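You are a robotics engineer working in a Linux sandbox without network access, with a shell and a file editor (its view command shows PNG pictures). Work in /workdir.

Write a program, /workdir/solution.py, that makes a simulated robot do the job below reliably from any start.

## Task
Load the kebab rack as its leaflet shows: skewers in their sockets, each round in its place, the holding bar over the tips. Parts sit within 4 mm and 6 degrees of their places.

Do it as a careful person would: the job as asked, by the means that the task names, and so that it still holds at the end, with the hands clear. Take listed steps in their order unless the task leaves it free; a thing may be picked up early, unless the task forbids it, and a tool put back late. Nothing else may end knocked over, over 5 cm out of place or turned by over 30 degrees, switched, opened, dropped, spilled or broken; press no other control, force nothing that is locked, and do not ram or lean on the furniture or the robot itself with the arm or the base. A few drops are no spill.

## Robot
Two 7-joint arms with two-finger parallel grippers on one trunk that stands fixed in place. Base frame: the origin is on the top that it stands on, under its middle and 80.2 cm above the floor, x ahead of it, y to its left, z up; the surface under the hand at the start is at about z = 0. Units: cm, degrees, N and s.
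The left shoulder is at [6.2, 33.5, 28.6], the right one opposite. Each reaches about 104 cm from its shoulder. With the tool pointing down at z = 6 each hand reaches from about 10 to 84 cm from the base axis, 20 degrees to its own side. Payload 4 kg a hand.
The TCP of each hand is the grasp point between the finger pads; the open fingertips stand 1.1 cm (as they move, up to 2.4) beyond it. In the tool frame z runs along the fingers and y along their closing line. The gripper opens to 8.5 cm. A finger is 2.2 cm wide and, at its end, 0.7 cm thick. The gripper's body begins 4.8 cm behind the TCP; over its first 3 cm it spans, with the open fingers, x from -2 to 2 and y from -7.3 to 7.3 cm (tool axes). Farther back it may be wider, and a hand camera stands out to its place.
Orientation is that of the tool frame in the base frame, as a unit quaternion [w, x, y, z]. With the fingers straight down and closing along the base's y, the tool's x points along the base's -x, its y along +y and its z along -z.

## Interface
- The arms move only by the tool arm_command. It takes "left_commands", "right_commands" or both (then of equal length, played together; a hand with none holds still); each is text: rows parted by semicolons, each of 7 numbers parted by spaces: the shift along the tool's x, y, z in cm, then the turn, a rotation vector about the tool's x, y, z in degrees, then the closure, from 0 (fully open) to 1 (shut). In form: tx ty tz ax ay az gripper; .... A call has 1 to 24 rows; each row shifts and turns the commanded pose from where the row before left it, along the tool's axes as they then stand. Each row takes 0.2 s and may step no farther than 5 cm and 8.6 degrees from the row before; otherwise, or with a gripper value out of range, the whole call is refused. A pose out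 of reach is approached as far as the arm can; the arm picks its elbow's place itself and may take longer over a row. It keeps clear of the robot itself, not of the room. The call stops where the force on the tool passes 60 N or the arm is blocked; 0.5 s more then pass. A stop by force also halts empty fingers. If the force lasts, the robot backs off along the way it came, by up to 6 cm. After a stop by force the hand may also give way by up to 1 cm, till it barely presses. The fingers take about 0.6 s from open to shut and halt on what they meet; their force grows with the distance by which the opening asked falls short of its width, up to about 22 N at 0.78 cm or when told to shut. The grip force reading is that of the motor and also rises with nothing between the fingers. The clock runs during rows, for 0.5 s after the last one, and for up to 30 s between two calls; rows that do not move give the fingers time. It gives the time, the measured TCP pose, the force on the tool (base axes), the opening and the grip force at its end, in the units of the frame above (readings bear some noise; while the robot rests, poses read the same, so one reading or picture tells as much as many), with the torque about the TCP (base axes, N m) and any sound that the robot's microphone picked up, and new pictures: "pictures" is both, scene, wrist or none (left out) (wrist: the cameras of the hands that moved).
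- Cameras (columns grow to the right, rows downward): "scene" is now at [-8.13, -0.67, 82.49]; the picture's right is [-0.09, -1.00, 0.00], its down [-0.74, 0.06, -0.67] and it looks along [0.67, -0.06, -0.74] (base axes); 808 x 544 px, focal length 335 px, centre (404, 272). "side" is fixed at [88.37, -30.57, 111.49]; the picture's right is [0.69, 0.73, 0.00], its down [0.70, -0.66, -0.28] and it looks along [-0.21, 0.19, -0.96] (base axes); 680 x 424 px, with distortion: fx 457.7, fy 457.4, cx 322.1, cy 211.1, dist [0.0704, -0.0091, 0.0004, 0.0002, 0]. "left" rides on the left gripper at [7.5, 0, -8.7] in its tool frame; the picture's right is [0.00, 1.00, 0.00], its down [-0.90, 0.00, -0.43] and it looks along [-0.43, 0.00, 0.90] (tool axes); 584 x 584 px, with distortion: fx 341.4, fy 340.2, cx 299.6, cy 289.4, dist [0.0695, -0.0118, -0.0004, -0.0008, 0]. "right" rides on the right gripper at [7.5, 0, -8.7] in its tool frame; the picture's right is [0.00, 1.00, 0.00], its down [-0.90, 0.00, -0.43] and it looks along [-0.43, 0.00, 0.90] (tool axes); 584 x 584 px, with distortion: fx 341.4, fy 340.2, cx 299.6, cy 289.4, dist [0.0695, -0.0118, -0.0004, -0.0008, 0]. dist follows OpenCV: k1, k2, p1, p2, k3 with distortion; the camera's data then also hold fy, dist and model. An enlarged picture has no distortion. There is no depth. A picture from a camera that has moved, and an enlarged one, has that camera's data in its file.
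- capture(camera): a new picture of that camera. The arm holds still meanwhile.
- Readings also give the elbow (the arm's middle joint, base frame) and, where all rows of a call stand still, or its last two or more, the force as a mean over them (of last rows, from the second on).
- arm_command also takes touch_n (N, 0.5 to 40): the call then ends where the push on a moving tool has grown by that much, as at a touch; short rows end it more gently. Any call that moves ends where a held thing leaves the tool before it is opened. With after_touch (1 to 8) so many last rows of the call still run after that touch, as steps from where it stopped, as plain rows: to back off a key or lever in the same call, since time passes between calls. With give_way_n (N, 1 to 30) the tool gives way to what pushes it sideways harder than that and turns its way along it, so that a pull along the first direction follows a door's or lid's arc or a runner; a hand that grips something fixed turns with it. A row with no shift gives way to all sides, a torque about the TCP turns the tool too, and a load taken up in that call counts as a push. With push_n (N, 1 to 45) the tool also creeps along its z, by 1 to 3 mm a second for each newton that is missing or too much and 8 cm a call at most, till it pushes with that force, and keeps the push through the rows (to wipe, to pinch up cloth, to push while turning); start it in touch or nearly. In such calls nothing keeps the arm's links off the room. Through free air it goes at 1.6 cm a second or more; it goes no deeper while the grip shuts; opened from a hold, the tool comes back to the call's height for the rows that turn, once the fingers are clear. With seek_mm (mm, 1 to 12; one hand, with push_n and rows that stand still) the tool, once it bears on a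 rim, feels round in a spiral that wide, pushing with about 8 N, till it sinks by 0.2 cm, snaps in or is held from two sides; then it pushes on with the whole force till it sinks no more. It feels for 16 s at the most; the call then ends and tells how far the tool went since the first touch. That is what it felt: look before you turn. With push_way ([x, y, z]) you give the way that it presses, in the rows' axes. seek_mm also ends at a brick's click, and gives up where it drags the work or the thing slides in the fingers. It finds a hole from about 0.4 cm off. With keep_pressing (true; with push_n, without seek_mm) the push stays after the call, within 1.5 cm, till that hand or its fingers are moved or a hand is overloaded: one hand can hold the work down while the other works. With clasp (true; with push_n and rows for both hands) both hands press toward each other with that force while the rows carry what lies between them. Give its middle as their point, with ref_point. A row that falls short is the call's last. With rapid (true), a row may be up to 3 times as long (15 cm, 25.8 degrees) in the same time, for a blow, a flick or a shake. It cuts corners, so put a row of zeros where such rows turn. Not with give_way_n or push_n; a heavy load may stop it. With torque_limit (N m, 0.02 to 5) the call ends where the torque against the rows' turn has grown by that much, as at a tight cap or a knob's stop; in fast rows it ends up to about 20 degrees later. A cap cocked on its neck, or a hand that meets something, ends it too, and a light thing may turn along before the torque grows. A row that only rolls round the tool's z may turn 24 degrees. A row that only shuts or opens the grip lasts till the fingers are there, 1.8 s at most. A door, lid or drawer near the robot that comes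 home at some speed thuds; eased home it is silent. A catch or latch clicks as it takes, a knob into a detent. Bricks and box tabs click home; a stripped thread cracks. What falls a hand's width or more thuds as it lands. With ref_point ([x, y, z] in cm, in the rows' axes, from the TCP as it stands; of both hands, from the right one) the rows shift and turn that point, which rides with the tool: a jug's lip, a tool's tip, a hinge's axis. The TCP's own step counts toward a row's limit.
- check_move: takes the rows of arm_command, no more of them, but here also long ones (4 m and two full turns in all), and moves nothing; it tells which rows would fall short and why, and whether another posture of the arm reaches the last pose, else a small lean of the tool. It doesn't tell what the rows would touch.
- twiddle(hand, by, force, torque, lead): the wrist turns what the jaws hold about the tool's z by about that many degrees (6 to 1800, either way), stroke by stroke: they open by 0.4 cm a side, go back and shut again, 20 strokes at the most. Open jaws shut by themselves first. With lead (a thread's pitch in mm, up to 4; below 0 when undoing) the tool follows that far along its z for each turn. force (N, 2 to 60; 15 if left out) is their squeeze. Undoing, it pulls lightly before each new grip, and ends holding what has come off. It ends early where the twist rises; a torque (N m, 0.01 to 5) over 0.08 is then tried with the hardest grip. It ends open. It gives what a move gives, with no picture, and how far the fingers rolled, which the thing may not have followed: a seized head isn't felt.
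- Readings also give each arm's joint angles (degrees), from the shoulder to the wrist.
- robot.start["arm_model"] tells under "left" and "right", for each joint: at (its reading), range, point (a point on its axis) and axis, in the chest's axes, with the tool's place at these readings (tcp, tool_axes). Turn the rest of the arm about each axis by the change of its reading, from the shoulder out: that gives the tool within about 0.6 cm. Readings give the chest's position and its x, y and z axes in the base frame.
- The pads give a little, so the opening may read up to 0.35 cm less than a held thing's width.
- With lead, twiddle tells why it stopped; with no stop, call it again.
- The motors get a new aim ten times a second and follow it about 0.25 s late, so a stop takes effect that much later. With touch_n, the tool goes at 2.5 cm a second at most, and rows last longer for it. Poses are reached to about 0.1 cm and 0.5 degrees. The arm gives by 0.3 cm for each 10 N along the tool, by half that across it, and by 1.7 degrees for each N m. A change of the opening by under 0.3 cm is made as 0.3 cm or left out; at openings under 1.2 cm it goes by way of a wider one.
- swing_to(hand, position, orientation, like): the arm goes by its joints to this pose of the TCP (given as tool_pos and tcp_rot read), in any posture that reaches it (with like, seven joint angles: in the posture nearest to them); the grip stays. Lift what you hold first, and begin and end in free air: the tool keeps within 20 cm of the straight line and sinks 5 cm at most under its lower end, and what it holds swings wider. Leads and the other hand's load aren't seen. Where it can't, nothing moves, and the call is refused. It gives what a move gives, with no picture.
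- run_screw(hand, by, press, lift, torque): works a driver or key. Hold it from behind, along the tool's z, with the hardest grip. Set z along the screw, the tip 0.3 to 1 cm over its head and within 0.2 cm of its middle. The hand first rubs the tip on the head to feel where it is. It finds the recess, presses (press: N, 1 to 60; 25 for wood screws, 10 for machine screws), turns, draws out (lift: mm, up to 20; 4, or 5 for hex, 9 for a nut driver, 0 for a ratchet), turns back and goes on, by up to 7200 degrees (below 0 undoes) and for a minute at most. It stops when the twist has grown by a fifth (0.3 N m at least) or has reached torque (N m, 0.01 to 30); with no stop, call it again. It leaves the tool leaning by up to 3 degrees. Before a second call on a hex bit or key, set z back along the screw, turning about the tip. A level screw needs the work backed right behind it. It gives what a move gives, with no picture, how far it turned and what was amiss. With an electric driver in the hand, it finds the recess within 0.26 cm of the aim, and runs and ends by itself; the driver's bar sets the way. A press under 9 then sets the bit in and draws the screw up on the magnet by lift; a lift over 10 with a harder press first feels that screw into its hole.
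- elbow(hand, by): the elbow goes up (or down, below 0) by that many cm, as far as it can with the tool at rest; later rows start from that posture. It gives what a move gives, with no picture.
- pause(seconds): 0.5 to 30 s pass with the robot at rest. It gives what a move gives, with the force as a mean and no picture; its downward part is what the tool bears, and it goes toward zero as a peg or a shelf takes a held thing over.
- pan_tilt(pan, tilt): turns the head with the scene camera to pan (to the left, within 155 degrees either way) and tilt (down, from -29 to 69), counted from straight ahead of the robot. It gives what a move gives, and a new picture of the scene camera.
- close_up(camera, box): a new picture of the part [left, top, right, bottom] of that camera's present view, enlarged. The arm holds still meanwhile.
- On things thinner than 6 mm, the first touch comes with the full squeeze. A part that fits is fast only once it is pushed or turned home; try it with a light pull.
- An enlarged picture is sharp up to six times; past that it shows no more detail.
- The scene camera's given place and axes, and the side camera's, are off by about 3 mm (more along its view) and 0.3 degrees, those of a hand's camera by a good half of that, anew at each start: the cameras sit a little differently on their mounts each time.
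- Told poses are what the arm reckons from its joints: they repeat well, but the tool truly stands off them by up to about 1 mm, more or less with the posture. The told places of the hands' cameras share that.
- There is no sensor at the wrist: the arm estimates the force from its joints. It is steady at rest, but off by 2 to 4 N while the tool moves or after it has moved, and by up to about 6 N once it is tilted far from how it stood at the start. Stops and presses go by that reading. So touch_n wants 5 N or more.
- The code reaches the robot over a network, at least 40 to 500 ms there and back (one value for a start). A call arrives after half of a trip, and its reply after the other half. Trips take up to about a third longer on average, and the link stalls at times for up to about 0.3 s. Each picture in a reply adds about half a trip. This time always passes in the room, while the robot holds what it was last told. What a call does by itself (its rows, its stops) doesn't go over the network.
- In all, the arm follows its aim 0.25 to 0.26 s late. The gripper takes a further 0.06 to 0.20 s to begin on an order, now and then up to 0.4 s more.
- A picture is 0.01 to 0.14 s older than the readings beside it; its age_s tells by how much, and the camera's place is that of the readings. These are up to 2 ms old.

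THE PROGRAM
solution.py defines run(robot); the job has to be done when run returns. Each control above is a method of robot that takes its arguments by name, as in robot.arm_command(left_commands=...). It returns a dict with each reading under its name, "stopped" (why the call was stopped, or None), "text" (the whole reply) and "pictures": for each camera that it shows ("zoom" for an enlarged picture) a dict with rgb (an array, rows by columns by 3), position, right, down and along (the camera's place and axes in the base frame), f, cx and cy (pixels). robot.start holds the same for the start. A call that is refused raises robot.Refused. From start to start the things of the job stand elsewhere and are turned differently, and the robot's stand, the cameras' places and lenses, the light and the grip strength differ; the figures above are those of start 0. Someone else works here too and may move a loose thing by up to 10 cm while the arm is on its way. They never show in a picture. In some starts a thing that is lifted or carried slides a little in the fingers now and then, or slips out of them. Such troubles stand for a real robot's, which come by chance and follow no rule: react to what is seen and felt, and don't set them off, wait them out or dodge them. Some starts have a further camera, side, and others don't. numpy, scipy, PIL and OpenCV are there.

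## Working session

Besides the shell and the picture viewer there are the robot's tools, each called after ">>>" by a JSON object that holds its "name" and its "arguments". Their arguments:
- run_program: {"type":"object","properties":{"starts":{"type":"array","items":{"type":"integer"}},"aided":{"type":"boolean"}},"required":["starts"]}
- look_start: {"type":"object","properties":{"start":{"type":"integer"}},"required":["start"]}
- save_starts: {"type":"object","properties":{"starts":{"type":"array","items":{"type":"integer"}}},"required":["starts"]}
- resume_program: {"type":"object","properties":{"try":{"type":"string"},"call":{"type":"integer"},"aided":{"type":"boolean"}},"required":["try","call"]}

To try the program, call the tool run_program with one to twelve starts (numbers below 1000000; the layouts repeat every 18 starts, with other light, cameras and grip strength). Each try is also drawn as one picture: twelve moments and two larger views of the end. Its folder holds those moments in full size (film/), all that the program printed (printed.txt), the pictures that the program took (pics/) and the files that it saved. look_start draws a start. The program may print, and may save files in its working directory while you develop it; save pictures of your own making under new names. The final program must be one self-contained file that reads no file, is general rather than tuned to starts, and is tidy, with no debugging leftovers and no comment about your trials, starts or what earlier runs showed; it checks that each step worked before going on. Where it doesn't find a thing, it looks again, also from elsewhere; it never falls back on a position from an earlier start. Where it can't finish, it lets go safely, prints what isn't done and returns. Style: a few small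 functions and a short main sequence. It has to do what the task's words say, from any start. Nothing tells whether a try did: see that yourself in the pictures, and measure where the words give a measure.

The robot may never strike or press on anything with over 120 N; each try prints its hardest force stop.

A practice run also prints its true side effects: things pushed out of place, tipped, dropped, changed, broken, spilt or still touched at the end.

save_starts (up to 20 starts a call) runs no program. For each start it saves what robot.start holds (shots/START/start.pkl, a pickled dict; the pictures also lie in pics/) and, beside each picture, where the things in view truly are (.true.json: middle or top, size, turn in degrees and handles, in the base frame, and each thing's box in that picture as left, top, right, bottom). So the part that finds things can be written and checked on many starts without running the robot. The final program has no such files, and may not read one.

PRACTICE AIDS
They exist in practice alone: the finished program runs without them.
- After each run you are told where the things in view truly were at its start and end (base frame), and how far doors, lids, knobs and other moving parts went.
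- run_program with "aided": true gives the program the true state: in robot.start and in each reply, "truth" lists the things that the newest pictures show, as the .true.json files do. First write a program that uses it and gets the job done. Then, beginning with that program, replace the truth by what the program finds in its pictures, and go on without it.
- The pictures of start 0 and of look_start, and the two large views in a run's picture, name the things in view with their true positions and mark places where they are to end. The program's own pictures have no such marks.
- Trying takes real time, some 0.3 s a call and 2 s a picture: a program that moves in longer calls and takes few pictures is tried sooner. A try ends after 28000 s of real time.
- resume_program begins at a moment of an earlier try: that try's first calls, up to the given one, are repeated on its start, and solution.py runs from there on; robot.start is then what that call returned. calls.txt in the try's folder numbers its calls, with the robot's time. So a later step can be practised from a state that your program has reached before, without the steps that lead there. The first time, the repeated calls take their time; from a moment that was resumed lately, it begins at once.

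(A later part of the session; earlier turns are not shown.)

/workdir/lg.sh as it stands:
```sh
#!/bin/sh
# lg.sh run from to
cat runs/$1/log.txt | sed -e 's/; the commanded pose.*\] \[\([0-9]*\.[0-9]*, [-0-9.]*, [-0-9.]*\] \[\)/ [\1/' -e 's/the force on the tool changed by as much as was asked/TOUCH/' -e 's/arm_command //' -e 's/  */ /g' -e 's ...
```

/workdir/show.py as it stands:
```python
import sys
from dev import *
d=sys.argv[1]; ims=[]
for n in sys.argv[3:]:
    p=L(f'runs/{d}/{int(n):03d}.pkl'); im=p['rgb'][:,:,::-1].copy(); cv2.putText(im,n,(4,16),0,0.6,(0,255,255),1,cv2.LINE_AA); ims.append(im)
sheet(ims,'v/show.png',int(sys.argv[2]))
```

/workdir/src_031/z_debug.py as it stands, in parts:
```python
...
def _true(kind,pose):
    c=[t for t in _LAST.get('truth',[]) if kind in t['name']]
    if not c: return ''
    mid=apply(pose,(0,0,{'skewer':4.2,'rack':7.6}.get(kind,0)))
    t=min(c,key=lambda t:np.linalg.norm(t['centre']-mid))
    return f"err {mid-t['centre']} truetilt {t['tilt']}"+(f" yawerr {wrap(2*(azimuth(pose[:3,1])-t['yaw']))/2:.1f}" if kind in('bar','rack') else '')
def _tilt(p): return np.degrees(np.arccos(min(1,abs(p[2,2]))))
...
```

View /workdir/v/show.png

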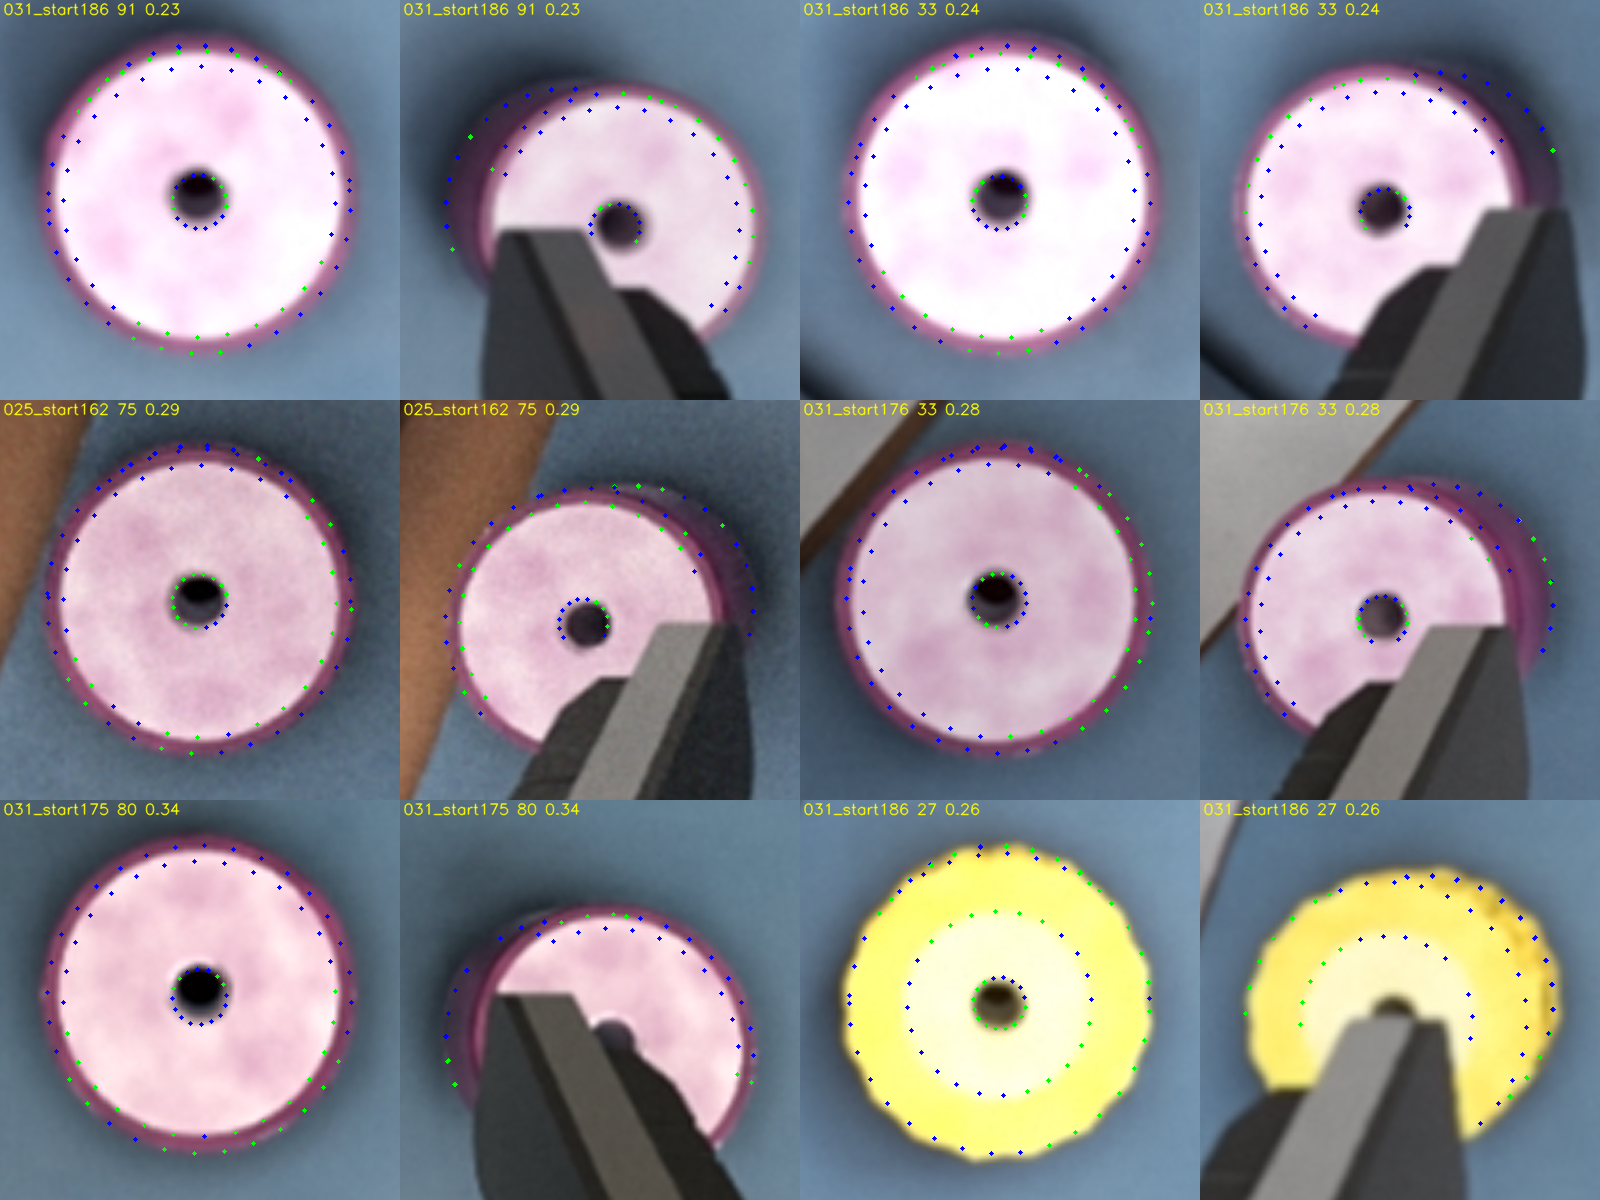

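```bash
cd /workdir && sh lg.sh 031_start188 125 530 | grep -v "TOUCH\|mates" | sed -e 's/truetilt/tt/' | cut -c1-140; sh lg.sh 031_start188 680 1010 | grep  "PLAN\|Trying\|spot\|NUDGE\|!" | sed -e 's/truetilt/tt/' | cut -c1-140
```

```text
[132|41] ! left stopped in row 24 (left hand): the held thing left the tool [61.66, 17.98, 19.06] [0.7, 0.4, -2.0] open 0.0 [15. 41. 0. 68. 
[132|41] Trying again: the skewer has left the fingers.
[146|48] fit #18 skewer 0.03 moved [0.01 0.51 0.09] tilt 0.0 err [-2.72 -0.53 6.08] tt 97
[155|52] spot #20 skewer 42s 0.33[26.4 2.4]t83
[155|52] survey 44s 12 of 12
[155|52] PLAN 6s skewer [26.44 2.4 2.72] NONE
[189|56] locate #22 4s skewer 0.15 [28.45 3.68 1.64] tilt 80 err [-30.65 1.77 -6.01] tt 0
[189|56] Trying again: the skewer is not where it was.
[212|63] spot #24 skewer 31s 0.28[33. 4.7]t88
[212|63] survey 33s 12 of 12
[212|63] PLAN 6s skewer [33.04 4.69 1.98] NONE
[247|67] locate #26 4s skewer 0.28 [36.06 4.77 1.89] tilt 83 err [-22.71 2.93 -7. ] tt 0
[247|67] Trying again: the skewer is out of reach.
[259|71] spot #28 skewer 46s 0.53[62.3 18.2]t83*
[259|71] survey 47s 12 of 12
[259|71] PLAN 126s skewer [62.28 18.18 2.89] left lean 90 h 76 t 7 -> 270 [13.26 1.49 2.29] drop 0.0 PUT DOWN
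[299|76] locate #30 7s skewer 0.40 [62.32 18.24 3.1 ] tilt 83 err [0.01 0.09 0.31] tt 97
[311|79] fit #31 skewer 0.38 moved [0.05 -0.11 0.03] tilt 83.3 err [0.03 0.07 0.2 ] tt 97
[328|87] PLAN 2s skewer [71.86 14.53 2.51] left lean 45 h 270 t 52 -> 120 [0. -0. 4.2] drop 0.0 
[335|91] locate #33 4s skewer 0.29 [71.13 14.71 2.44] tilt 83 err [0.18 0.06 0.05] tt 96
[344|94] fit #34 skewer 0.28 moved [0.37 0.17 0.04] tilt 83.3 err [-0. 0.14 0.21] tt 96
[358|100] fit #36 skewer 0.40 moved [-0.02 0.83 0.36] tilt 1.0 err [-0.26 0.69 0.26] tt 1
[358|100] fit #36 skewer 0.40 moved [-0.02 0.87 0.37] tilt 1.1 err [-0.28 0.71 0.28] tt 1
[358|100] fit #36 rack 0.29 moved [0.16 0. -0.01] tilt 0.0 err [0.06 0.17 0.09] tt 0 yawerr -0.3
[384|122] lower False off [0.08 0.16 3.14] F [1.4, 1.0, -1.6] open 0.6 J [13. 42. 21. 115. -95. 53. -37.]
[387|126] fit #38 skewer 0.45 moved [0.01 0.12 0.02] tilt 6.4 err [-0.2 0.63 0.24] tt 6
[387|126] fit #38 skewer 0.44 moved [0.02 0.15 0.04] tilt 6.5 err [-0.22 0.66 0.25] tt 6
[387|126] fit #38 rack 0.35 moved [0.01 0.02 -0.02] tilt 0.0 err [0.07 0.19 0.07] tt 0 yawerr -0.3
[415|148] lower False off [0.11 0.18 2.1 ] F [-0.5, 2.0, -2.7] open 0.6 J [7. 47. 17. 117. -102. 59. -24.]
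[418|152] fit #40 skewer 0.33 moved [-0.08 -0.14 -0.11] tilt 8.6 err [-0.01 0.17 -0. ] tt 4
[418|152] fit #40 skewer 0.27 moved [-0.04 -0.73 -0.19] tilt 7.7 err [0.24 -0.29 -0.08] tt 4
[418|152] fit #40 rack 0.30 moved [-0.05 -0.03 0.01] tilt 0.0 err [0.03 0.17 0.08] tt 0 yawerr -0.3
[447|174] lower False off [0.03 0.45 3.09] F [0.2, 1.5, -3.1] open 0.6 J [0. 50. 13. 120. -106. 67. -15.]
[449|175] Trying again: the skewer does not sit in its place.
[470|181] PLAN 2s skewer [71.74 19.47 2.43] left lean 45 h 270 t 52 -> 120 [0. 0. 4.2] drop 0.0 
[477|185] locate #42 3s skewer 0.26 [72.1 19.53 2.22] tilt 83 err [-0.02 0. -0.17] tt 96
[485|188] fit #43 skewer 0.35 moved [0.01 0.09 0.05] tilt 83.3 err [-0.16 0.16 0.24] tt 96
[499|194] fit #45 skewer 0.34 moved [0.06 0.24 0.1 ] tilt 0.3 err [-0.07 0.42 0.16] tt 0
[499|194] fit #45 skewer 0.32 moved [0.06 0.14 0.07] tilt 0.2 err [-0.04 0.36 0.12] tt 0
[499|194] fit #45 rack 0.30 moved [0.16 0.02 0.02] tilt 0.0 err [0.05 0.15 0.09] tt 0 yawerr -0.3
[509|201] lower True off [-0. 0.13 0.12] F [0.9, 2.8, -1.4] open 0.6 J [18. 47. 28. 115. -99. 57. -35.]
[512|204] fit #46 skewer 0.33 moved [-0.13 0.26 0.29] tilt 0.0 err [-0.08 0.41 0.38] tt 0
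[512|204] DONE skewer
[513|205] PLAN 3s skewer [67.61 50.09 3.74] left lean 0 h -50 t 0 -> -80 [0. 7. 4.2] drop 0.0 
[526|210] locate #48 4s skewer 0.66 [67.45 50.02 3.74] tilt 0 err [-0.05 0.02 0.14] tt 0
[687|295] ! right stopped in row 7 (right hand): the held thing left the tool [55.42, 1.58, 18.69] [0.7, 0.8, 1.1] open 0.0 [12. 42. -21. 75
[687|295] Trying again: the sausage has left the fingers.
[699|304] spot #77 sausage 3s 0.47[48.4 2.6]t90*
[699|304] PLAN 5s sausage [48.4 2.61 2.73] NONE
[745|316] NUDGE 13s [48.4 2.61 2.73] [43.98 10.65 0. ]
[761|324] spot #81 sausage 3s 0.55[45.1 9. ]t90*
[761|324] PLAN 23s sausage [45.15 9.04 2.73] right lean 45 h -62 t 45 -> 100 [-11.81 6.67 2.39] drop 0.0 PUT DOWN
[822|339] PLAN 4s sausage [46.74 19.67 2.2 ] right lean 25 h -10 t 25 -> 80 [0. -7. 8.] drop 0.4 
[860|358] PLAN 2s corn [75.41 -16.82 2.2 ] right lean 25 h 70 t 25 -> 110 [-0. 0. 8.] drop 0.0 
[895|377] PLAN 4s sausage [69.5 -4.33 2.2 ] right lean 25 h 80 t 25 -> 80 [-0. 7. 8.] drop 0.4 
[916|387] ! right stopped in row 8 (right hand): the held thing left the tool [63.95, 5.33, 20.97] [1.6, 0.3, 0.5] open 0.0 [2. 61. -66. 57.
[916|387] Trying again: the sausage has left the fingers.
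[921|391] spot #101 sausage 2s 0.47[67. 4.6]t90*
[921|391] PLAN 4s sausage [67.01 4.64 2.73] NONE
[975|406] NUDGE 11s [67.01 4.64 2.73] [66.86 8.63 0. ]
[982|411] spot #105 sausage 1s
[989|415] spot #107 sausage 2s 0.43[66.9 7.4]t90*
[989|415] PLAN 4s sausage [66.92 7.44 2.73] NONE
[1002|419] Trying again: the sausage is out of reach.
```

```bash
cd /workdir && python show.py 031_start188 3 20 24 35 36 108 109
```

```text
(no output)
```

View /workdir/v/show.png

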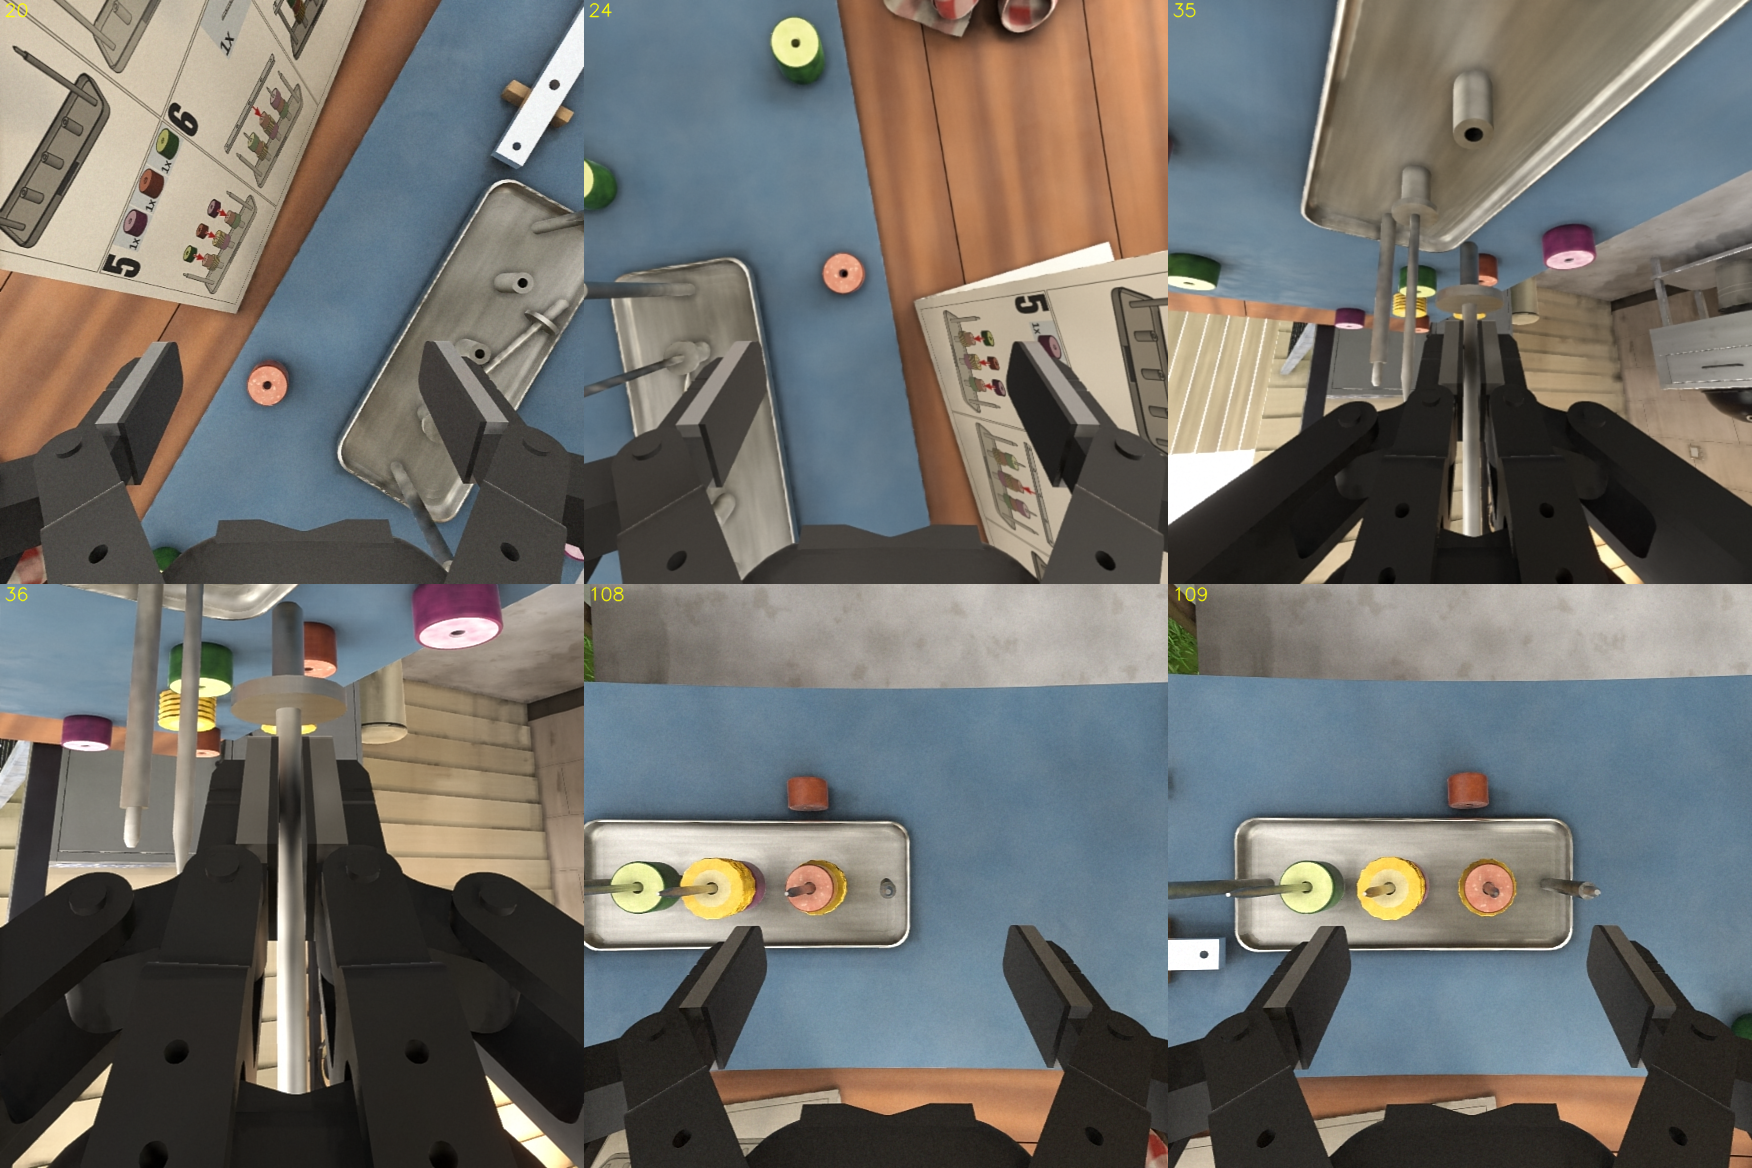

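```bash
cd /workdir && cat mk.sh && wc -l src/*.py && cat src/a_shapes.py src/b_view.py
```

```text
#!/bin/sh
cd /workdir
if [ "$1" = final ]; then cat src/[a-y]_*.py > solution.py; else cat src/*.py > solution.py; fi
python -c "import solution" && wc -l solution.py
  193 src/a_shapes.py
  257 src/b_view.py
   90 src/c_arm.py
  282 src/d_bench.py
  318 src/e_steps.py
   80 src/z_debug.py
 1220 total
"""Loads the kebab rack: three skewers, nine rounds in the leaflet's order, then the holding bar.

Lengths are cm, angles degrees, poses 4 x 4 matrices. Every thing is a set of upright prisms in its own frame;
the same prisms give its edges in a picture, what it hides, and the room that it takes.
"""
from collections import Counter, namedtuple
from contextlib import suppress
from itertools import islice, product
from operator import itemgetter

import cv2
import numpy as np
from scipy.spatial import cKDTree
from scipy.spatial.transform import Rotation

# The leaflet, from the bottom up, and from left to right for one who faces the rack's front.
LAYERS = (("corn", "onion", "zucchini"), ("sausage", "corn", "sausage"), ("zucchini", "sausage", "onion"))
SOCKETS, POSTS = (-7.0, 0.0, 7.0), (-12.8, 12.8)
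BOARD_Z, TRAY_Z = 1.0, 1.4
LOOK = 8.0  # how far above a grasp the hand looks at the thing
# The radius of each kind of round, then those of the rings that show on its faces.
ROUNDS = {"corn": (2.22, 2.2, 1.35), "onion": (2.13, 2.12, 1.9), "zucchini": (2.04, 1.92), "sausage": (1.74, 1.67)}
COLOURS = {"sausage": (-10, 30, 0.12), "wood": (8, 32, 0.3), "corn": (32, 66, 0.25), "zucchini": (50, 165, 0.12),
           "board": (190, 235, 0.2), "onion": (275, 350, 0.1)}  # hue from, hue to, least saturation
SURE = {"rack": 0.16, "skewer": 0.28, "bar": 0.3, **dict.fromkeys(ROUNDS, 0.3)}  # least score of a true match
OVAL = 0.025  # how far the rounds are from being round
UP = np.array([0.0, 0.0, 1.0])
Thing = namedtuple("Thing", "kind pose")
Plan = namedtuple("Plan", "arm thing twist grip goal drop direct comfort")
first = itemgetter(0)


class Mishap(Exception):
    """A step did not work out."""


def unit(v):
    return v / np.maximum(np.linalg.norm(v, axis=-1, keepdims=True), 1e-9)


def wrap(angle):
    return (angle + 180) % 360 - 180


def azimuth(v):
    return np.degrees(np.arctan2(v[1], v[0]))


def frame(origin=(0, 0, 0), turn=(0, 0, 0)):
    pose = np.eye(4)
    pose[:3, :3], pose[:3, 3] = Rotation.from_rotvec(turn, degrees=True).as_matrix(), origin
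    return pose


def spin(angle):
    return frame(turn=angle * UP)


def turn_of(pose):
    return Rotation.from_matrix(pose[:3, :3]).as_rotvec(degrees=True)


def apply(pose, points):
    return np.asarray(points, float) @ pose[:3, :3].T + pose[:3, 3]


def raised(pose, by):
    return frame(by * UP) @ pose


def apart(a, b):
    return np.linalg.norm(a[:2, 3] - b[:2, 3])


def between(a, b):
    """The pose b as seen from the pose a."""
    return np.linalg.inv(a) @ b


def grid(half_x, half_y, step):
    return np.array([(x, y, 0) for x in np.arange(-half_x, half_x + 0.01, step) for y in np.arange(-half_y, half_y + 0.01, step)])


def tube(radius, low, high, y=0.0):
    return 0, y, radius, radius, radius, low, high


def block(x0, x1, y0, y1, low, high, corner=0.0):
    return (x0 + x1) / 2, (y0 + y1) / 2, abs(x1 - x0) / 2, abs(y1 - y0) / 2, corner, low, high


def marks(radii, z, ys=(0.0,)):
    return [tube(radius, face, face, y) for radius in radii for face in (-z, z) for y in ys]


SHAPES = {kind: [tube(rim, -1.2, 1.2), *marks([*rings, 0.38], 1.2)] for kind, (rim, *rings) in ROUNDS.items()}
SHAPES["skewer"] = [tube(0.3, -2.6, 9.8), tube(1.39, -0.2, 0.2), tube(0.3, 9.8, 9.8), tube(0.1, 11, 11)]
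SHAPES["held up"] = [*SHAPES["skewer"], tube(1.3, -2.6, -0.2)]
SHAPES["fallen"] = [tube(0.2, -2.6, 10.6), SHAPES["skewer"][1]]  # from the side, only the rod's bright middle shows
SHAPES["bar"] = [block(-1.3, 1.3, -14, 14, -0.4, 0.4), *marks([0.44], 0.4, SOCKETS), *marks([0.38], 0.4, POSTS)]
SHAPES["rack"] = [block(-6, 6, -15, 15, 2.2, 2.2, corner=2.0),
                  *(tube(*size, y) for y in SOCKETS for size in ((0.9, TRAY_Z, 4.0), (0.425, 4.0, 4.0))),
                  *(tube(*size, y) for y in POSTS for size in ((0.6, TRAY_Z, 12.6), (0.32, 12.6, 13.6), (0.17, 14.1, 14.1)))]


THICKNESS = {"skewer": 0.6, "bar": 2.6, "corn": 4.2, "onion": 4.15, "zucchini": 3.95, "sausage": 3.35}
SLOTS = [*(("skewer", frame((0, y, 4.2))) for y in SOCKETS),
         *((kind, frame((0, y, 5.6 + 2.4 * level))) for level, layer in enumerate(LAYERS) for y, kind in zip(SOCKETS, layer)),
         ("bar", frame((0, 0, 13.0)))]

WALL = block(-5.5, 5.5, -14.5, 14.5, 1.5, 1.5, corner=1.5)  # where the tray's floor ends
HOLE = [tube(0.47, 1.2, 1.2), tube(0.37, 1.1, 1.1)]  # the chamfered mouth of a round

# pad: where the thing sits along the tool. width: the opening on the way down. near: the height over the grasp from which
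# the hand feels its way. angles: the turns under which the thing is the same. grips: each a place along the thing and a lean
# with which it can be placed; odd_grips can only put it down. lying: its pose on the board. hover, entry, bite: its height
# when it is measured over the rack, when it first meets it, and when it is surely on. asides: see hovers. give: how far
# off it still goes on.
Handling = namedtuple("Handling", "pad width near angles grips odd_grips lying hover entry bite asides give")
HANDLING = {kind: Handling(1.3, THICKNESS[kind] + 1.8, 3, range(0, 360, 10), [(0.7, lean) for lean in (25, 32, 17)],
                           [(0.5, lean) for lean in (0, 45, -45, -25, -65, -90)], frame(2.2 * UP),
                           18.4, 16.4, 14.9, [(-3.5, 0)], 0.3) for kind in ROUNDS}
HANDLING["skewer"] = Handling(0.8, 2.4, 6, range(0, 360, 10), [*product([7.4], (0, 10, -10, 17)), *product((3, 5, 7), (-45, -55))],
                              list(product((2, 4, 6, 8), (-90, -70, -115, -135))), frame(2.4 * UP, (96.7, 0, 0)),
                              11.2, 6.6, 5.1, [(-1.5, 0)], 0.13)
HANDLING["bar"] = Handling(1.6, 4.6, 2.5, (0, 180), [(0, lean) for lean in (0, 10, -10, 20, -20)],
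                           list(product((5, -5, 10, -10), (0, 25, -25))), frame(1.4 * UP),
                           18.2, 15.6, 13.15, [(-13, 5), (1, 4.5)], 0.18)


def hand_shape(width):
    """Pads, fingers, links, body, wrist and camera, in the tool frame."""
    w = width / 2
    finger = [(1.15, w, w + 0.8, -1.4, 2.4), (1.2, w + 0.6, w + 1.5, -1.4, 1.3), (1.6, w, w + 3.4, -4.8, -0.8),
              (2.0, w, 7.4, -4.8, -3.0)]
    return [*(block(-x, x, side * y0, side * y1, z0, z1) for x, y0, y1, z0, z1 in finger for side in (-1, 1)),
            block(-2, 2, -7.4, 7.4, -9.8, -4.7), tube(3.8, -14, -9.7), tube(4.7, -36, -14),
            block(-5.6, -2.8, -1.6, 1.6, -14, -8.1), block(3.8, 10.1, -1.6, 1.6, -12, -8.1),
            block(3, 8.2, -4.7, 4.7, -21, -13)]


def corners(shape):
    return np.array([corner for cx, cy, hx, hy, _, low, high in shape
                     for corner in product((cx - hx, cx + hx), (cy - hy, cy + hy), (low, high))])


def distance(shape, pose, points):
    """Each point's distance from the shape at this pose; below 0 inside."""
    cx, cy, hx, hy, corner, low, high = np.float32(shape).reshape(-1, 7).T
    x, y, z = np.moveaxis(((points - pose[:3, 3]) @ pose[:3, :3]).astype(np.float32)[..., None], -2, 0)
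    x, y, z = abs(x - cx) - hx + corner, abs(y - cy) - hy + corner, np.maximum(low - z, z - high)
    flat = np.hypot(np.maximum(x, 0), np.maximum(y, 0)) + np.minimum(np.maximum(x, y), 0) - corner
    return (np.hypot(np.maximum(flat, 0), np.maximum(z, 0)) + np.minimum(np.maximum(flat, z), 0)).min(-1, initial=99)


def perimeter(prism):
    """Points round a prism's section, and the outward direction at each."""
    cx, cy, hx, hy, corner = prism[:5]
    points, normals = [], []
    for quarter, (sx, sy) in enumerate(((1, 1), (-1, 1), (-1, -1), (1, -1))):
        start = np.array([sx * (hx - corner), sy * (hy - corner), 0])
        end = np.array([-sy * (hx - corner), sx * (hy - corner), 0])
        arc = (np.arange(n := int(np.ceil(5 * np.sqrt(corner)))) + 0.5) / max(n, 1)
        side = (np.arange(n := int(np.ceil(np.linalg.norm(end - start)))) + 0.5) / max(n, 1)
        angle = (quarter + np.r_[arc, np.ones(n)]) * np.pi / 2
        normals.append(np.stack([np.cos(angle), np.sin(angle), 0 * angle], 1))
        points.append(start + np.r_[0 * arc, side][:, None] * (end - start) + corner * normals[-1])
    return np.vstack(points) + [cx, cy, 0], np.vstack(normals)


def surface(shape):
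    return np.vstack([perimeter(prism)[0] + z * UP for prism in shape
                      for z in np.linspace(*prism[5:], int(np.ceil(prism[6] - prism[5])) + 1)])


def outline(shape, eye):
    """Points on the shape's rims and flanks as seen from the eye, and the edge's direction at each."""
    points, ways = [], []
    for prism in shape:
        rim, normal = perimeter(prism)
        low, high = prism[5:]
        faces = {low, high} if low == high or prism[2] > 0.35 else set()
        if low < high and prism[4] > 1.5:  # a round's near face is given by its rings
            faces.discard(np.clip(eye[2], low, high))
        for z in faces:
            points.append(rim + z * UP)
            ways.append(np.cross(UP, normal))
        if prism[2] == prism[4] < np.hypot(*(eye[:2] - prism[:2])):
            heights = np.arange(low + 0.2, high, 0.5)[:, None] * UP
            for side in (-1, 1):
                points.append([*prism[:2], 0] + side * prism[4] * unit(np.cross(UP, eye - [*prism[:2], 0])) + heights)
                ways.append(0 * heights + UP)
    return np.vstack(points), np.vstack(ways)


def attitudes(kind):
    """The ways in which a thing can lie on the board, the usual one first."""
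    def tipped(z, tilt, step):
        return [spin(way) @ frame(z * UP, (tilt, 0, 0)) for way in range(0, 180 if tilt == 90 else 360, step)]

    if kind == "skewer":
        return [frame(3.6 * UP), *tipped(2.4, 96.7, 4), *tipped(2.4, 85, 4), *tipped(2.8, 70, 4)]
    if kind in ROUNDS:
        heights = {tilt: BOARD_Z + abs(frame(turn=(0, tilt, 0))[2, :3]) @ (ROUNDS[kind][0], 0, 1.2) for tilt in (18, 35, 60, 90)}
        return [frame(2.2 * UP), *(pose for tilt, z in heights.items() for pose in tipped(z, tilt, 20))]
    return [raised(spin(angle), z) for z in {"bar": (2.6, 1.4, 3.8), "rack": [0]}[kind] for angle in range(-90, 90, 3)]


def resting(kind, pose):
    """The shape of a loose thing, with the holder under a standing skewer."""
    return SHAPES[kind if kind != "skewer" else "held up" if pose[2, 2] > 0.9 else "fallen"]


def lies_level(pose):
    """Whether a thing stands or lies as it would on a bare floor."""
    return abs(pose[2, 2] - np.cos(np.radians([0, 90, 96.7]))).min() < 0.01


def slack(kind, pose):
    """How far a fit may shift a thing that lies about along its axes, turn it about them, and make it oval."""
    if kind in ("rack", "bar"):
        return 0.4, 0.4, 0.3, 2 * (kind == "bar"), 6 * (kind == "bar"), 2, 0, 0
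    tipped, oval = abs(pose[2, 2]) < 0.995, OVAL * (kind in ROUNDS)
    return 0.4, 0.4, 0.4, 6 * (not lies_level(pose)), 6 * tipped, 0, oval, oval


def play(kind):
    """The same for a thing between the fingers, which close along its x."""
    return np.array([0.25, 0.6, 0.4, *{"skewer": (5, 1, 0, 0, 0), "bar": (3, 1.5, 1, 0, 0)}.get(kind, (0, 0, 0, OVAL, OVAL))])


FINE = (0.12, 0.12, 0, 0, 0, 0, 0, 0)  # the same for a last, small shift


def displaced(pose, change):
    """The pose after a shift, a turn and a squeeze that makes circles oval."""
    squeeze = np.eye(4)
    squeeze[:2, :2] += change[6:], (change[7], -change[6])
    return pose @ frame(change[:3], change[3:6]) @ squeeze


def white(robot, camera):
    """The colour in which this camera shows what is grey, as most of its first picture is."""
    pixels = robot.start["pictures"][camera]["rgb"].reshape(-1, 3) + 0.5
    return np.float32(np.median(pixels / pixels[:, 1:2], 0))


def agreement(support, normal):
    """The share of an outline that edges bear out, counting most the direction in which they do so least."""
    across = np.swapaxes(normal, -1, -2)
    shares = np.linalg.solve(across @ normal + 0.5 * np.eye(2), across * support[..., None, :] @ normal)
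    mean = np.trace(shares, axis1=-1, axis2=-2) / 2
    return mean - 0.7 * np.sqrt(np.maximum(mean ** 2 - np.linalg.det(shares), 0))


class View:
    """A picture, its colours and its edges. hiding: shapes and poses that block the view."""

    def __init__(self, picture, grey, hiding=()):
        self.camera, self.hiding = picture, list(hiding)
        self.eye = np.array(picture["position"], float)
        self.axes = np.array([picture["right"], picture["down"], picture["along"]], float)
        self.size = np.array(picture["rgb"].shape[1::-1])
        rgb = cv2.GaussianBlur(picture["rgb"].astype(np.float32) / 255, (0, 0), 0.8)
        hue, saturation, value = cv2.split(cv2.cvtColor(rgb / grey, cv2.COLOR_RGB2HSV))
        self.masks = {name: np.float32(((hue - low) % 360 < high - low) & (saturation > least) & (value > 0.08))
                      for name, (low, high, least) in COLOURS.items()}
        self.masks["steel"] = np.float32(saturation < 0.35) * (1 - self.masks["board"])
        self.slope = gx, gy = [cv2.Sobel(rgb, -1, *way, scale=1 / 8) for way in ((1, 0), (0, 1))]
        self.tensor = np.dstack([(gx * gx - gy * gy).sum(2), 2 * (gx * gy).sum(2), (gx * gx + gy * gy).sum(2)])
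        self.grain = 4 * np.percentile(self.tensor[..., 2], 30) + 2e-4

    def project(self, points):
        c, local = self.camera, ((points - self.eye) @ self.axes.T).astype(np.float32)
        x, y = (local[..., i] / np.maximum(local[..., 2], 0.1) for i in (0, 1))
        if "dist" in c:
            (k1, k2, p1, p2, _), r2 = map(float, c["dist"]), np.minimum(x * x + y * y, 3)
            gain = 1 + r2 * (k1 + k2 * r2) + 2 * (p1 * y + p2 * x)
            x, y = x * gain + p2 * r2, y * gain + p1 * r2
        return np.stack([c["cx"] + c["f"] * x, c["cy"] + c.get("fy", c["f"]) * y], -1)

    def pixels(self, length, pose):
        return length * self.camera["f"] / np.linalg.norm(pose[:3, 3] - self.eye)

    def box(self, points):
        uv = self.project(points)
        return [int(edge) for edge in (*np.clip(uv.min(0), 0, self.size - 20), *np.clip(uv.max(0), 20, self.size))]

    @staticmethod
    def sample(image, uv):
        flat = np.resize(uv.astype(np.float32) - 0.5, (uv.size // 2000 + 1, 1000, 2))
        values = cv2.remap(image, flat, None, cv2.INTER_LINEAR).reshape(-1, *image.shape[2:])
        return values[:uv.size // 2].reshape(uv.shape[:-1] + image.shape[2:])

    def shows(self, points, hiding):
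        """Which points lie in the picture and behind none of the hiding shapes."""
        uv, sight = self.project(points), self.eye - points
        seen = np.all((uv > 4) & (uv < self.size - 4), 1)
        reach = np.minimum(np.linalg.norm(sight, axis=1, keepdims=True) - 4, 30) * unit(sight)
        for shape, pose in hiding:
            rays = points[seen, None] + reach[seen, None] * np.linspace(0.1, 1, 60)[:, None] ** 2
            seen[seen] = distance([prism for prism in shape if prism[5] < prism[6]], pose, rays).min(1) > -0.02
        return seen

    def visible(self, shape, pose, hiding):
        """The points of the shape's outline that show, and the edge's direction at each."""
        coarse = [prism for prism in shape if self.pixels(prism[2], raised(pose, prism[6])) > 1.3]
        points, ways = outline(coarse or shape, apply(np.linalg.inv(pose), self.eye))
        seen = self.shows(apply(pose, points), [(shape, pose), *hiding])
        return points[seen], ways[seen]

    def trace(self, points, ways):
        """Where edge points fall in the picture, and the edge's normal there."""
        uv = self.project(points)
        return uv, unit(self.project(points + 0.1 * ways) - uv)[..., ::-1] * np.float32([1, -1])

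    def blurred(self, length, pose):
        return cv2.GaussianBlur(self.tensor, (0, 0), max(1.0, self.pixels(length, pose)))

    def support(self, tensor, uv, normal):
        """From 1 where a clear edge has this normal, to -1 where it runs across."""
        (a, b, power), (x, y) = np.moveaxis(self.sample(tensor, uv), -1, 0), np.moveaxis(normal, -1, 0)
        return (a * (x * x - y * y) + 2 * b * x * y) / (power + self.grain)

    def discount(self, shape, pose):
        """Takes note of a known thing: it hides what lies behind it, and its edges count for nothing else."""
        points, ways = self.visible(shape, pose, ())
        strokes = self.project(apply(pose, np.stack([points - 0.5 * ways, points + 0.5 * ways], 1)))
        cv2.polylines(self.tensor, np.int32(strokes), False, 0, int(self.pixels(0.5, pose)) + 1)
        self.hiding.append((shape, pose))

    def tint(self, kind, pose):
        """How much of a thing at this pose has this kind's colour."""
        body = surface(SHAPES[kind][:1])
        points = apply(pose, body * (1 - 0.12 / body.max(0)))
        shown = self.sample(self.masks.get(kind, self.masks["steel"]), self.project(points))[self.shows(points, self.hiding)]
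        return shown.sum() / max(len(shown), len(points) / 2)

    def search(self, kind, poses, places):
        """The agreement of each pose (rows), shifted to each place (columns)."""
        middle = frame(places[np.linalg.norm(places - places.mean(0), axis=1).argmin()])
        tensor, scores = self.blurred(0.22, middle), np.zeros((len(poses), len(places)))
        for row, pose in zip(scores, poses):
            points, ways = self.visible(resting(kind, pose), middle @ pose, ())
            few = slice(None, None, len(points) // 60 + 1)
            if len(points):
                uv, normal = self.trace(apply(pose, points[few]) + places[:, None], ways[few] @ pose[:3, :3].T)
                row[:] = agreement(self.support(tensor, uv, normal), normal)
        return scores

    def nearest_edges(self, uv, normal, reach):
        """The offset along each normal of the likeliest edge within reach, and its clearness."""
        offsets = np.linspace(-reach, reach, int(2 * reach) + 3)
        gx, gy = (self.sample(g, uv[:, None] + offsets[:, None] * normal[:, None]) for g in self.slope)
        steep = np.linalg.norm(gx * normal[:, None, :1] + gy * normal[:, None, 1:], axis=2)
        before, here, after = steep[:, :-2], steep[:, 1:-1], steep[:, 2:]
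        clear = (here > before) * (here >= after) * here / (here + np.sqrt(self.grain))
        peak = (after - before) / np.maximum(4 * here - 2 * before - 2 * after, 1e-6) * (offsets[1] - offsets[0])
        best = np.arange(len(uv)), (clear * np.exp(-(offsets[1:-1] / reach) ** 2)).argmax(1)
        return np.clip((offsets[1:-1] + peak)[best], -reach, reach), clear[best]

    def pull(self, points, ways, pose, reach):
        """For each point of an outline: its way to the nearest edge, how each change of pose moves it, and its support."""
        uv, normal = self.trace(apply(pose, points), ways @ pose[:3, :3].T)
        motions = np.array([*np.eye(3)[:, None] + 0 * points, *np.cross(np.radians(np.eye(3))[:, None], points),
                            points * (1, -1, 0), points[:, [1, 0, 2]] * (1, 1, 0)])
        slope = ((self.project(apply(pose, points + 0.1 * motions)) - uv) * normal).sum(2) / 0.1
        return *self.nearest_edges(uv, normal, reach), slope.T, self.support(self.tensor, uv, normal), normal


def settle(outlines, pose, slack, change):
    """Draws the outlines of some views, at pose and moved by change, onto their edges; gives the score and the change."""
    stiffness, size = np.diag(np.maximum(slack, 1e-4) ** -2.0), outlines[0][0].pixels(1, pose)
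    for reach in np.geomspace(max(3, 0.4 * size), max(2.5, 0.15 * size), 6):
        pulls = (view.pull(points, ways, displaced(pose, change), reach) for view, points, ways in outlines)
        offset, clear, slope, support, normal = map(np.concatenate, zip(*pulls))
        step = 0 * change
        for scale in np.geomspace(reach, reach / 3, 4):
            hold = clear / (1 + ((offset - slope @ step) / scale) ** 2) ** 2
            step = np.linalg.solve(slope.T * hold @ slope + stiffness, slope.T * hold @ offset - stiffness @ change)
        change = change + step
    return agreement(hold * support, normal) - 0.005 * change @ stiffness @ change, change


def likeliest(outlines, pose, slack, tries):
    """Of many random changes within about the slack, the few after which the outlines agree best with the edges."""
    changes, traces = np.random.default_rng(0).uniform(-1.5, 1.5, (200 * tries, 8)) * slack, []
    turns = Rotation.from_rotvec(-changes[:, 3:6], degrees=True).as_matrix()
    for view, points, ways in outlines:
        few = slice(None, None, len(points) // 100 + 1)
        uv, normal = view.trace(apply(pose, points[few] @ turns + changes[:, None, :3]), ways[few] @ turns @ pose[:3, :3].T)
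        traces.append((view.support(view.blurred(0.13, pose), uv, normal), normal))
    return list(changes[agreement(*map(np.hstack, zip(*traces))).argsort()[-tries:]])


def fit(views, shape, pose, slack, tries=10):
    """The score (about 0.3 to 0.8 where the shape is there) and pose of the best match near pose, in all views at once."""
    starts = [np.zeros(8)]
    for rough in (True, False):
        outlines = [(view, *view.visible(shape, displaced(pose, starts[0]), view.hiding)) for view in views]
        outlines = [seen for seen in outlines if len(seen[1]) >= 15]
        if not outlines:
            return 0.0, pose
        starts += likeliest(outlines, pose, slack, tries) if rough else []
        score, *starts = max((settle(outlines, pose, slack, start) for start in starts), key=first)
    return score, pose @ frame(starts[0][:3], starts[0][3:6])


def match(views, kind, pose):
    """As fit, for a thing at rest; it counts for less where little of it shows, or where it lacks its colour."""
    shape = resting(kind, pose)
    score, pose = fit(views, shape, pose, slack(kind, pose), tries=3)
    if kind == "bar":  # its roll shows poorly, and the fingers roll it level anyway
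        pose = pose @ frame(turn=(0, np.degrees(np.arctan(pose[2, 0] / pose[2, 2])), 0))
    shown = np.mean([len(view.visible(shape, pose, view.hiding)[0]) for view in views]) / len(outline(shape, 99 + UP)[0])
    return score * (2 * shown) ** 0.5 * min(1, max(view.tint(kind, pose) for view in views) / 0.3), pose


def locate(views, kind, poses, near, reach):
    """The score and pose of a thing within reach of that point that lies in one of these poses; level ones are favoured."""
    places = grid(reach, reach, 0.33) + near * (1 - UP)
    scores, found = sum(view.search(kind, poses, places) for view in views), []
    ranked = scores.max(1).argsort()[::-1]
    for i in {0, *ranked[:4], *[i for i in ranked if lies_level(poses[i])][:3]}:
        score, pose = match(views, kind, frame(places[scores[i].argmax()]) @ poses[i])
        found.append((score * (1.2 if i == 0 else 1.1 if lies_level(poses[i]) else 1), pose))
    return max(found, key=first)


def relocate(views, kind, pose, reach):
    """The same for a thing that lies as in this pose."""
    return locate(views, kind, [frame(-pose[:3, 3] * (1 - UP)) @ pose], pose[:3, 3], reach)


def spot(views, kind, poses, places):
    """The scores and poses of the things of this kind that show at these places."""
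    view = views[0]
    uv, blur = view.project(places + 2.6 * UP), view.pixels(0.8, frame(places.mean(0)))
    tint, busy = (view.sample(cv2.GaussianBlur(image, (0, 0), blur), uv)
                  for image in (view.masks.get(kind, view.masks["steel"]), view.tensor[..., 2]))
    places = places[(tint > 0.05) & (busy > view.grain)]
    places = places[view.shows(places + 2.6 * UP, view.hiding)]
    if not len(places):
        return []
    scores, found = np.mean([view.search(kind, poses, places) for view in views], 0).max(0), []
    while len(found) < 6 * len(views) and scores.max() > 0.8 * SURE[kind]:
        peak = places[scores.argmax()]
        scores[np.linalg.norm(places - peak, axis=1) < 2] = 0
        found.append(locate(views, kind, poses, peak, 1.0))
    return [(score, pose) for score, pose in found if score > SURE[kind]]
```

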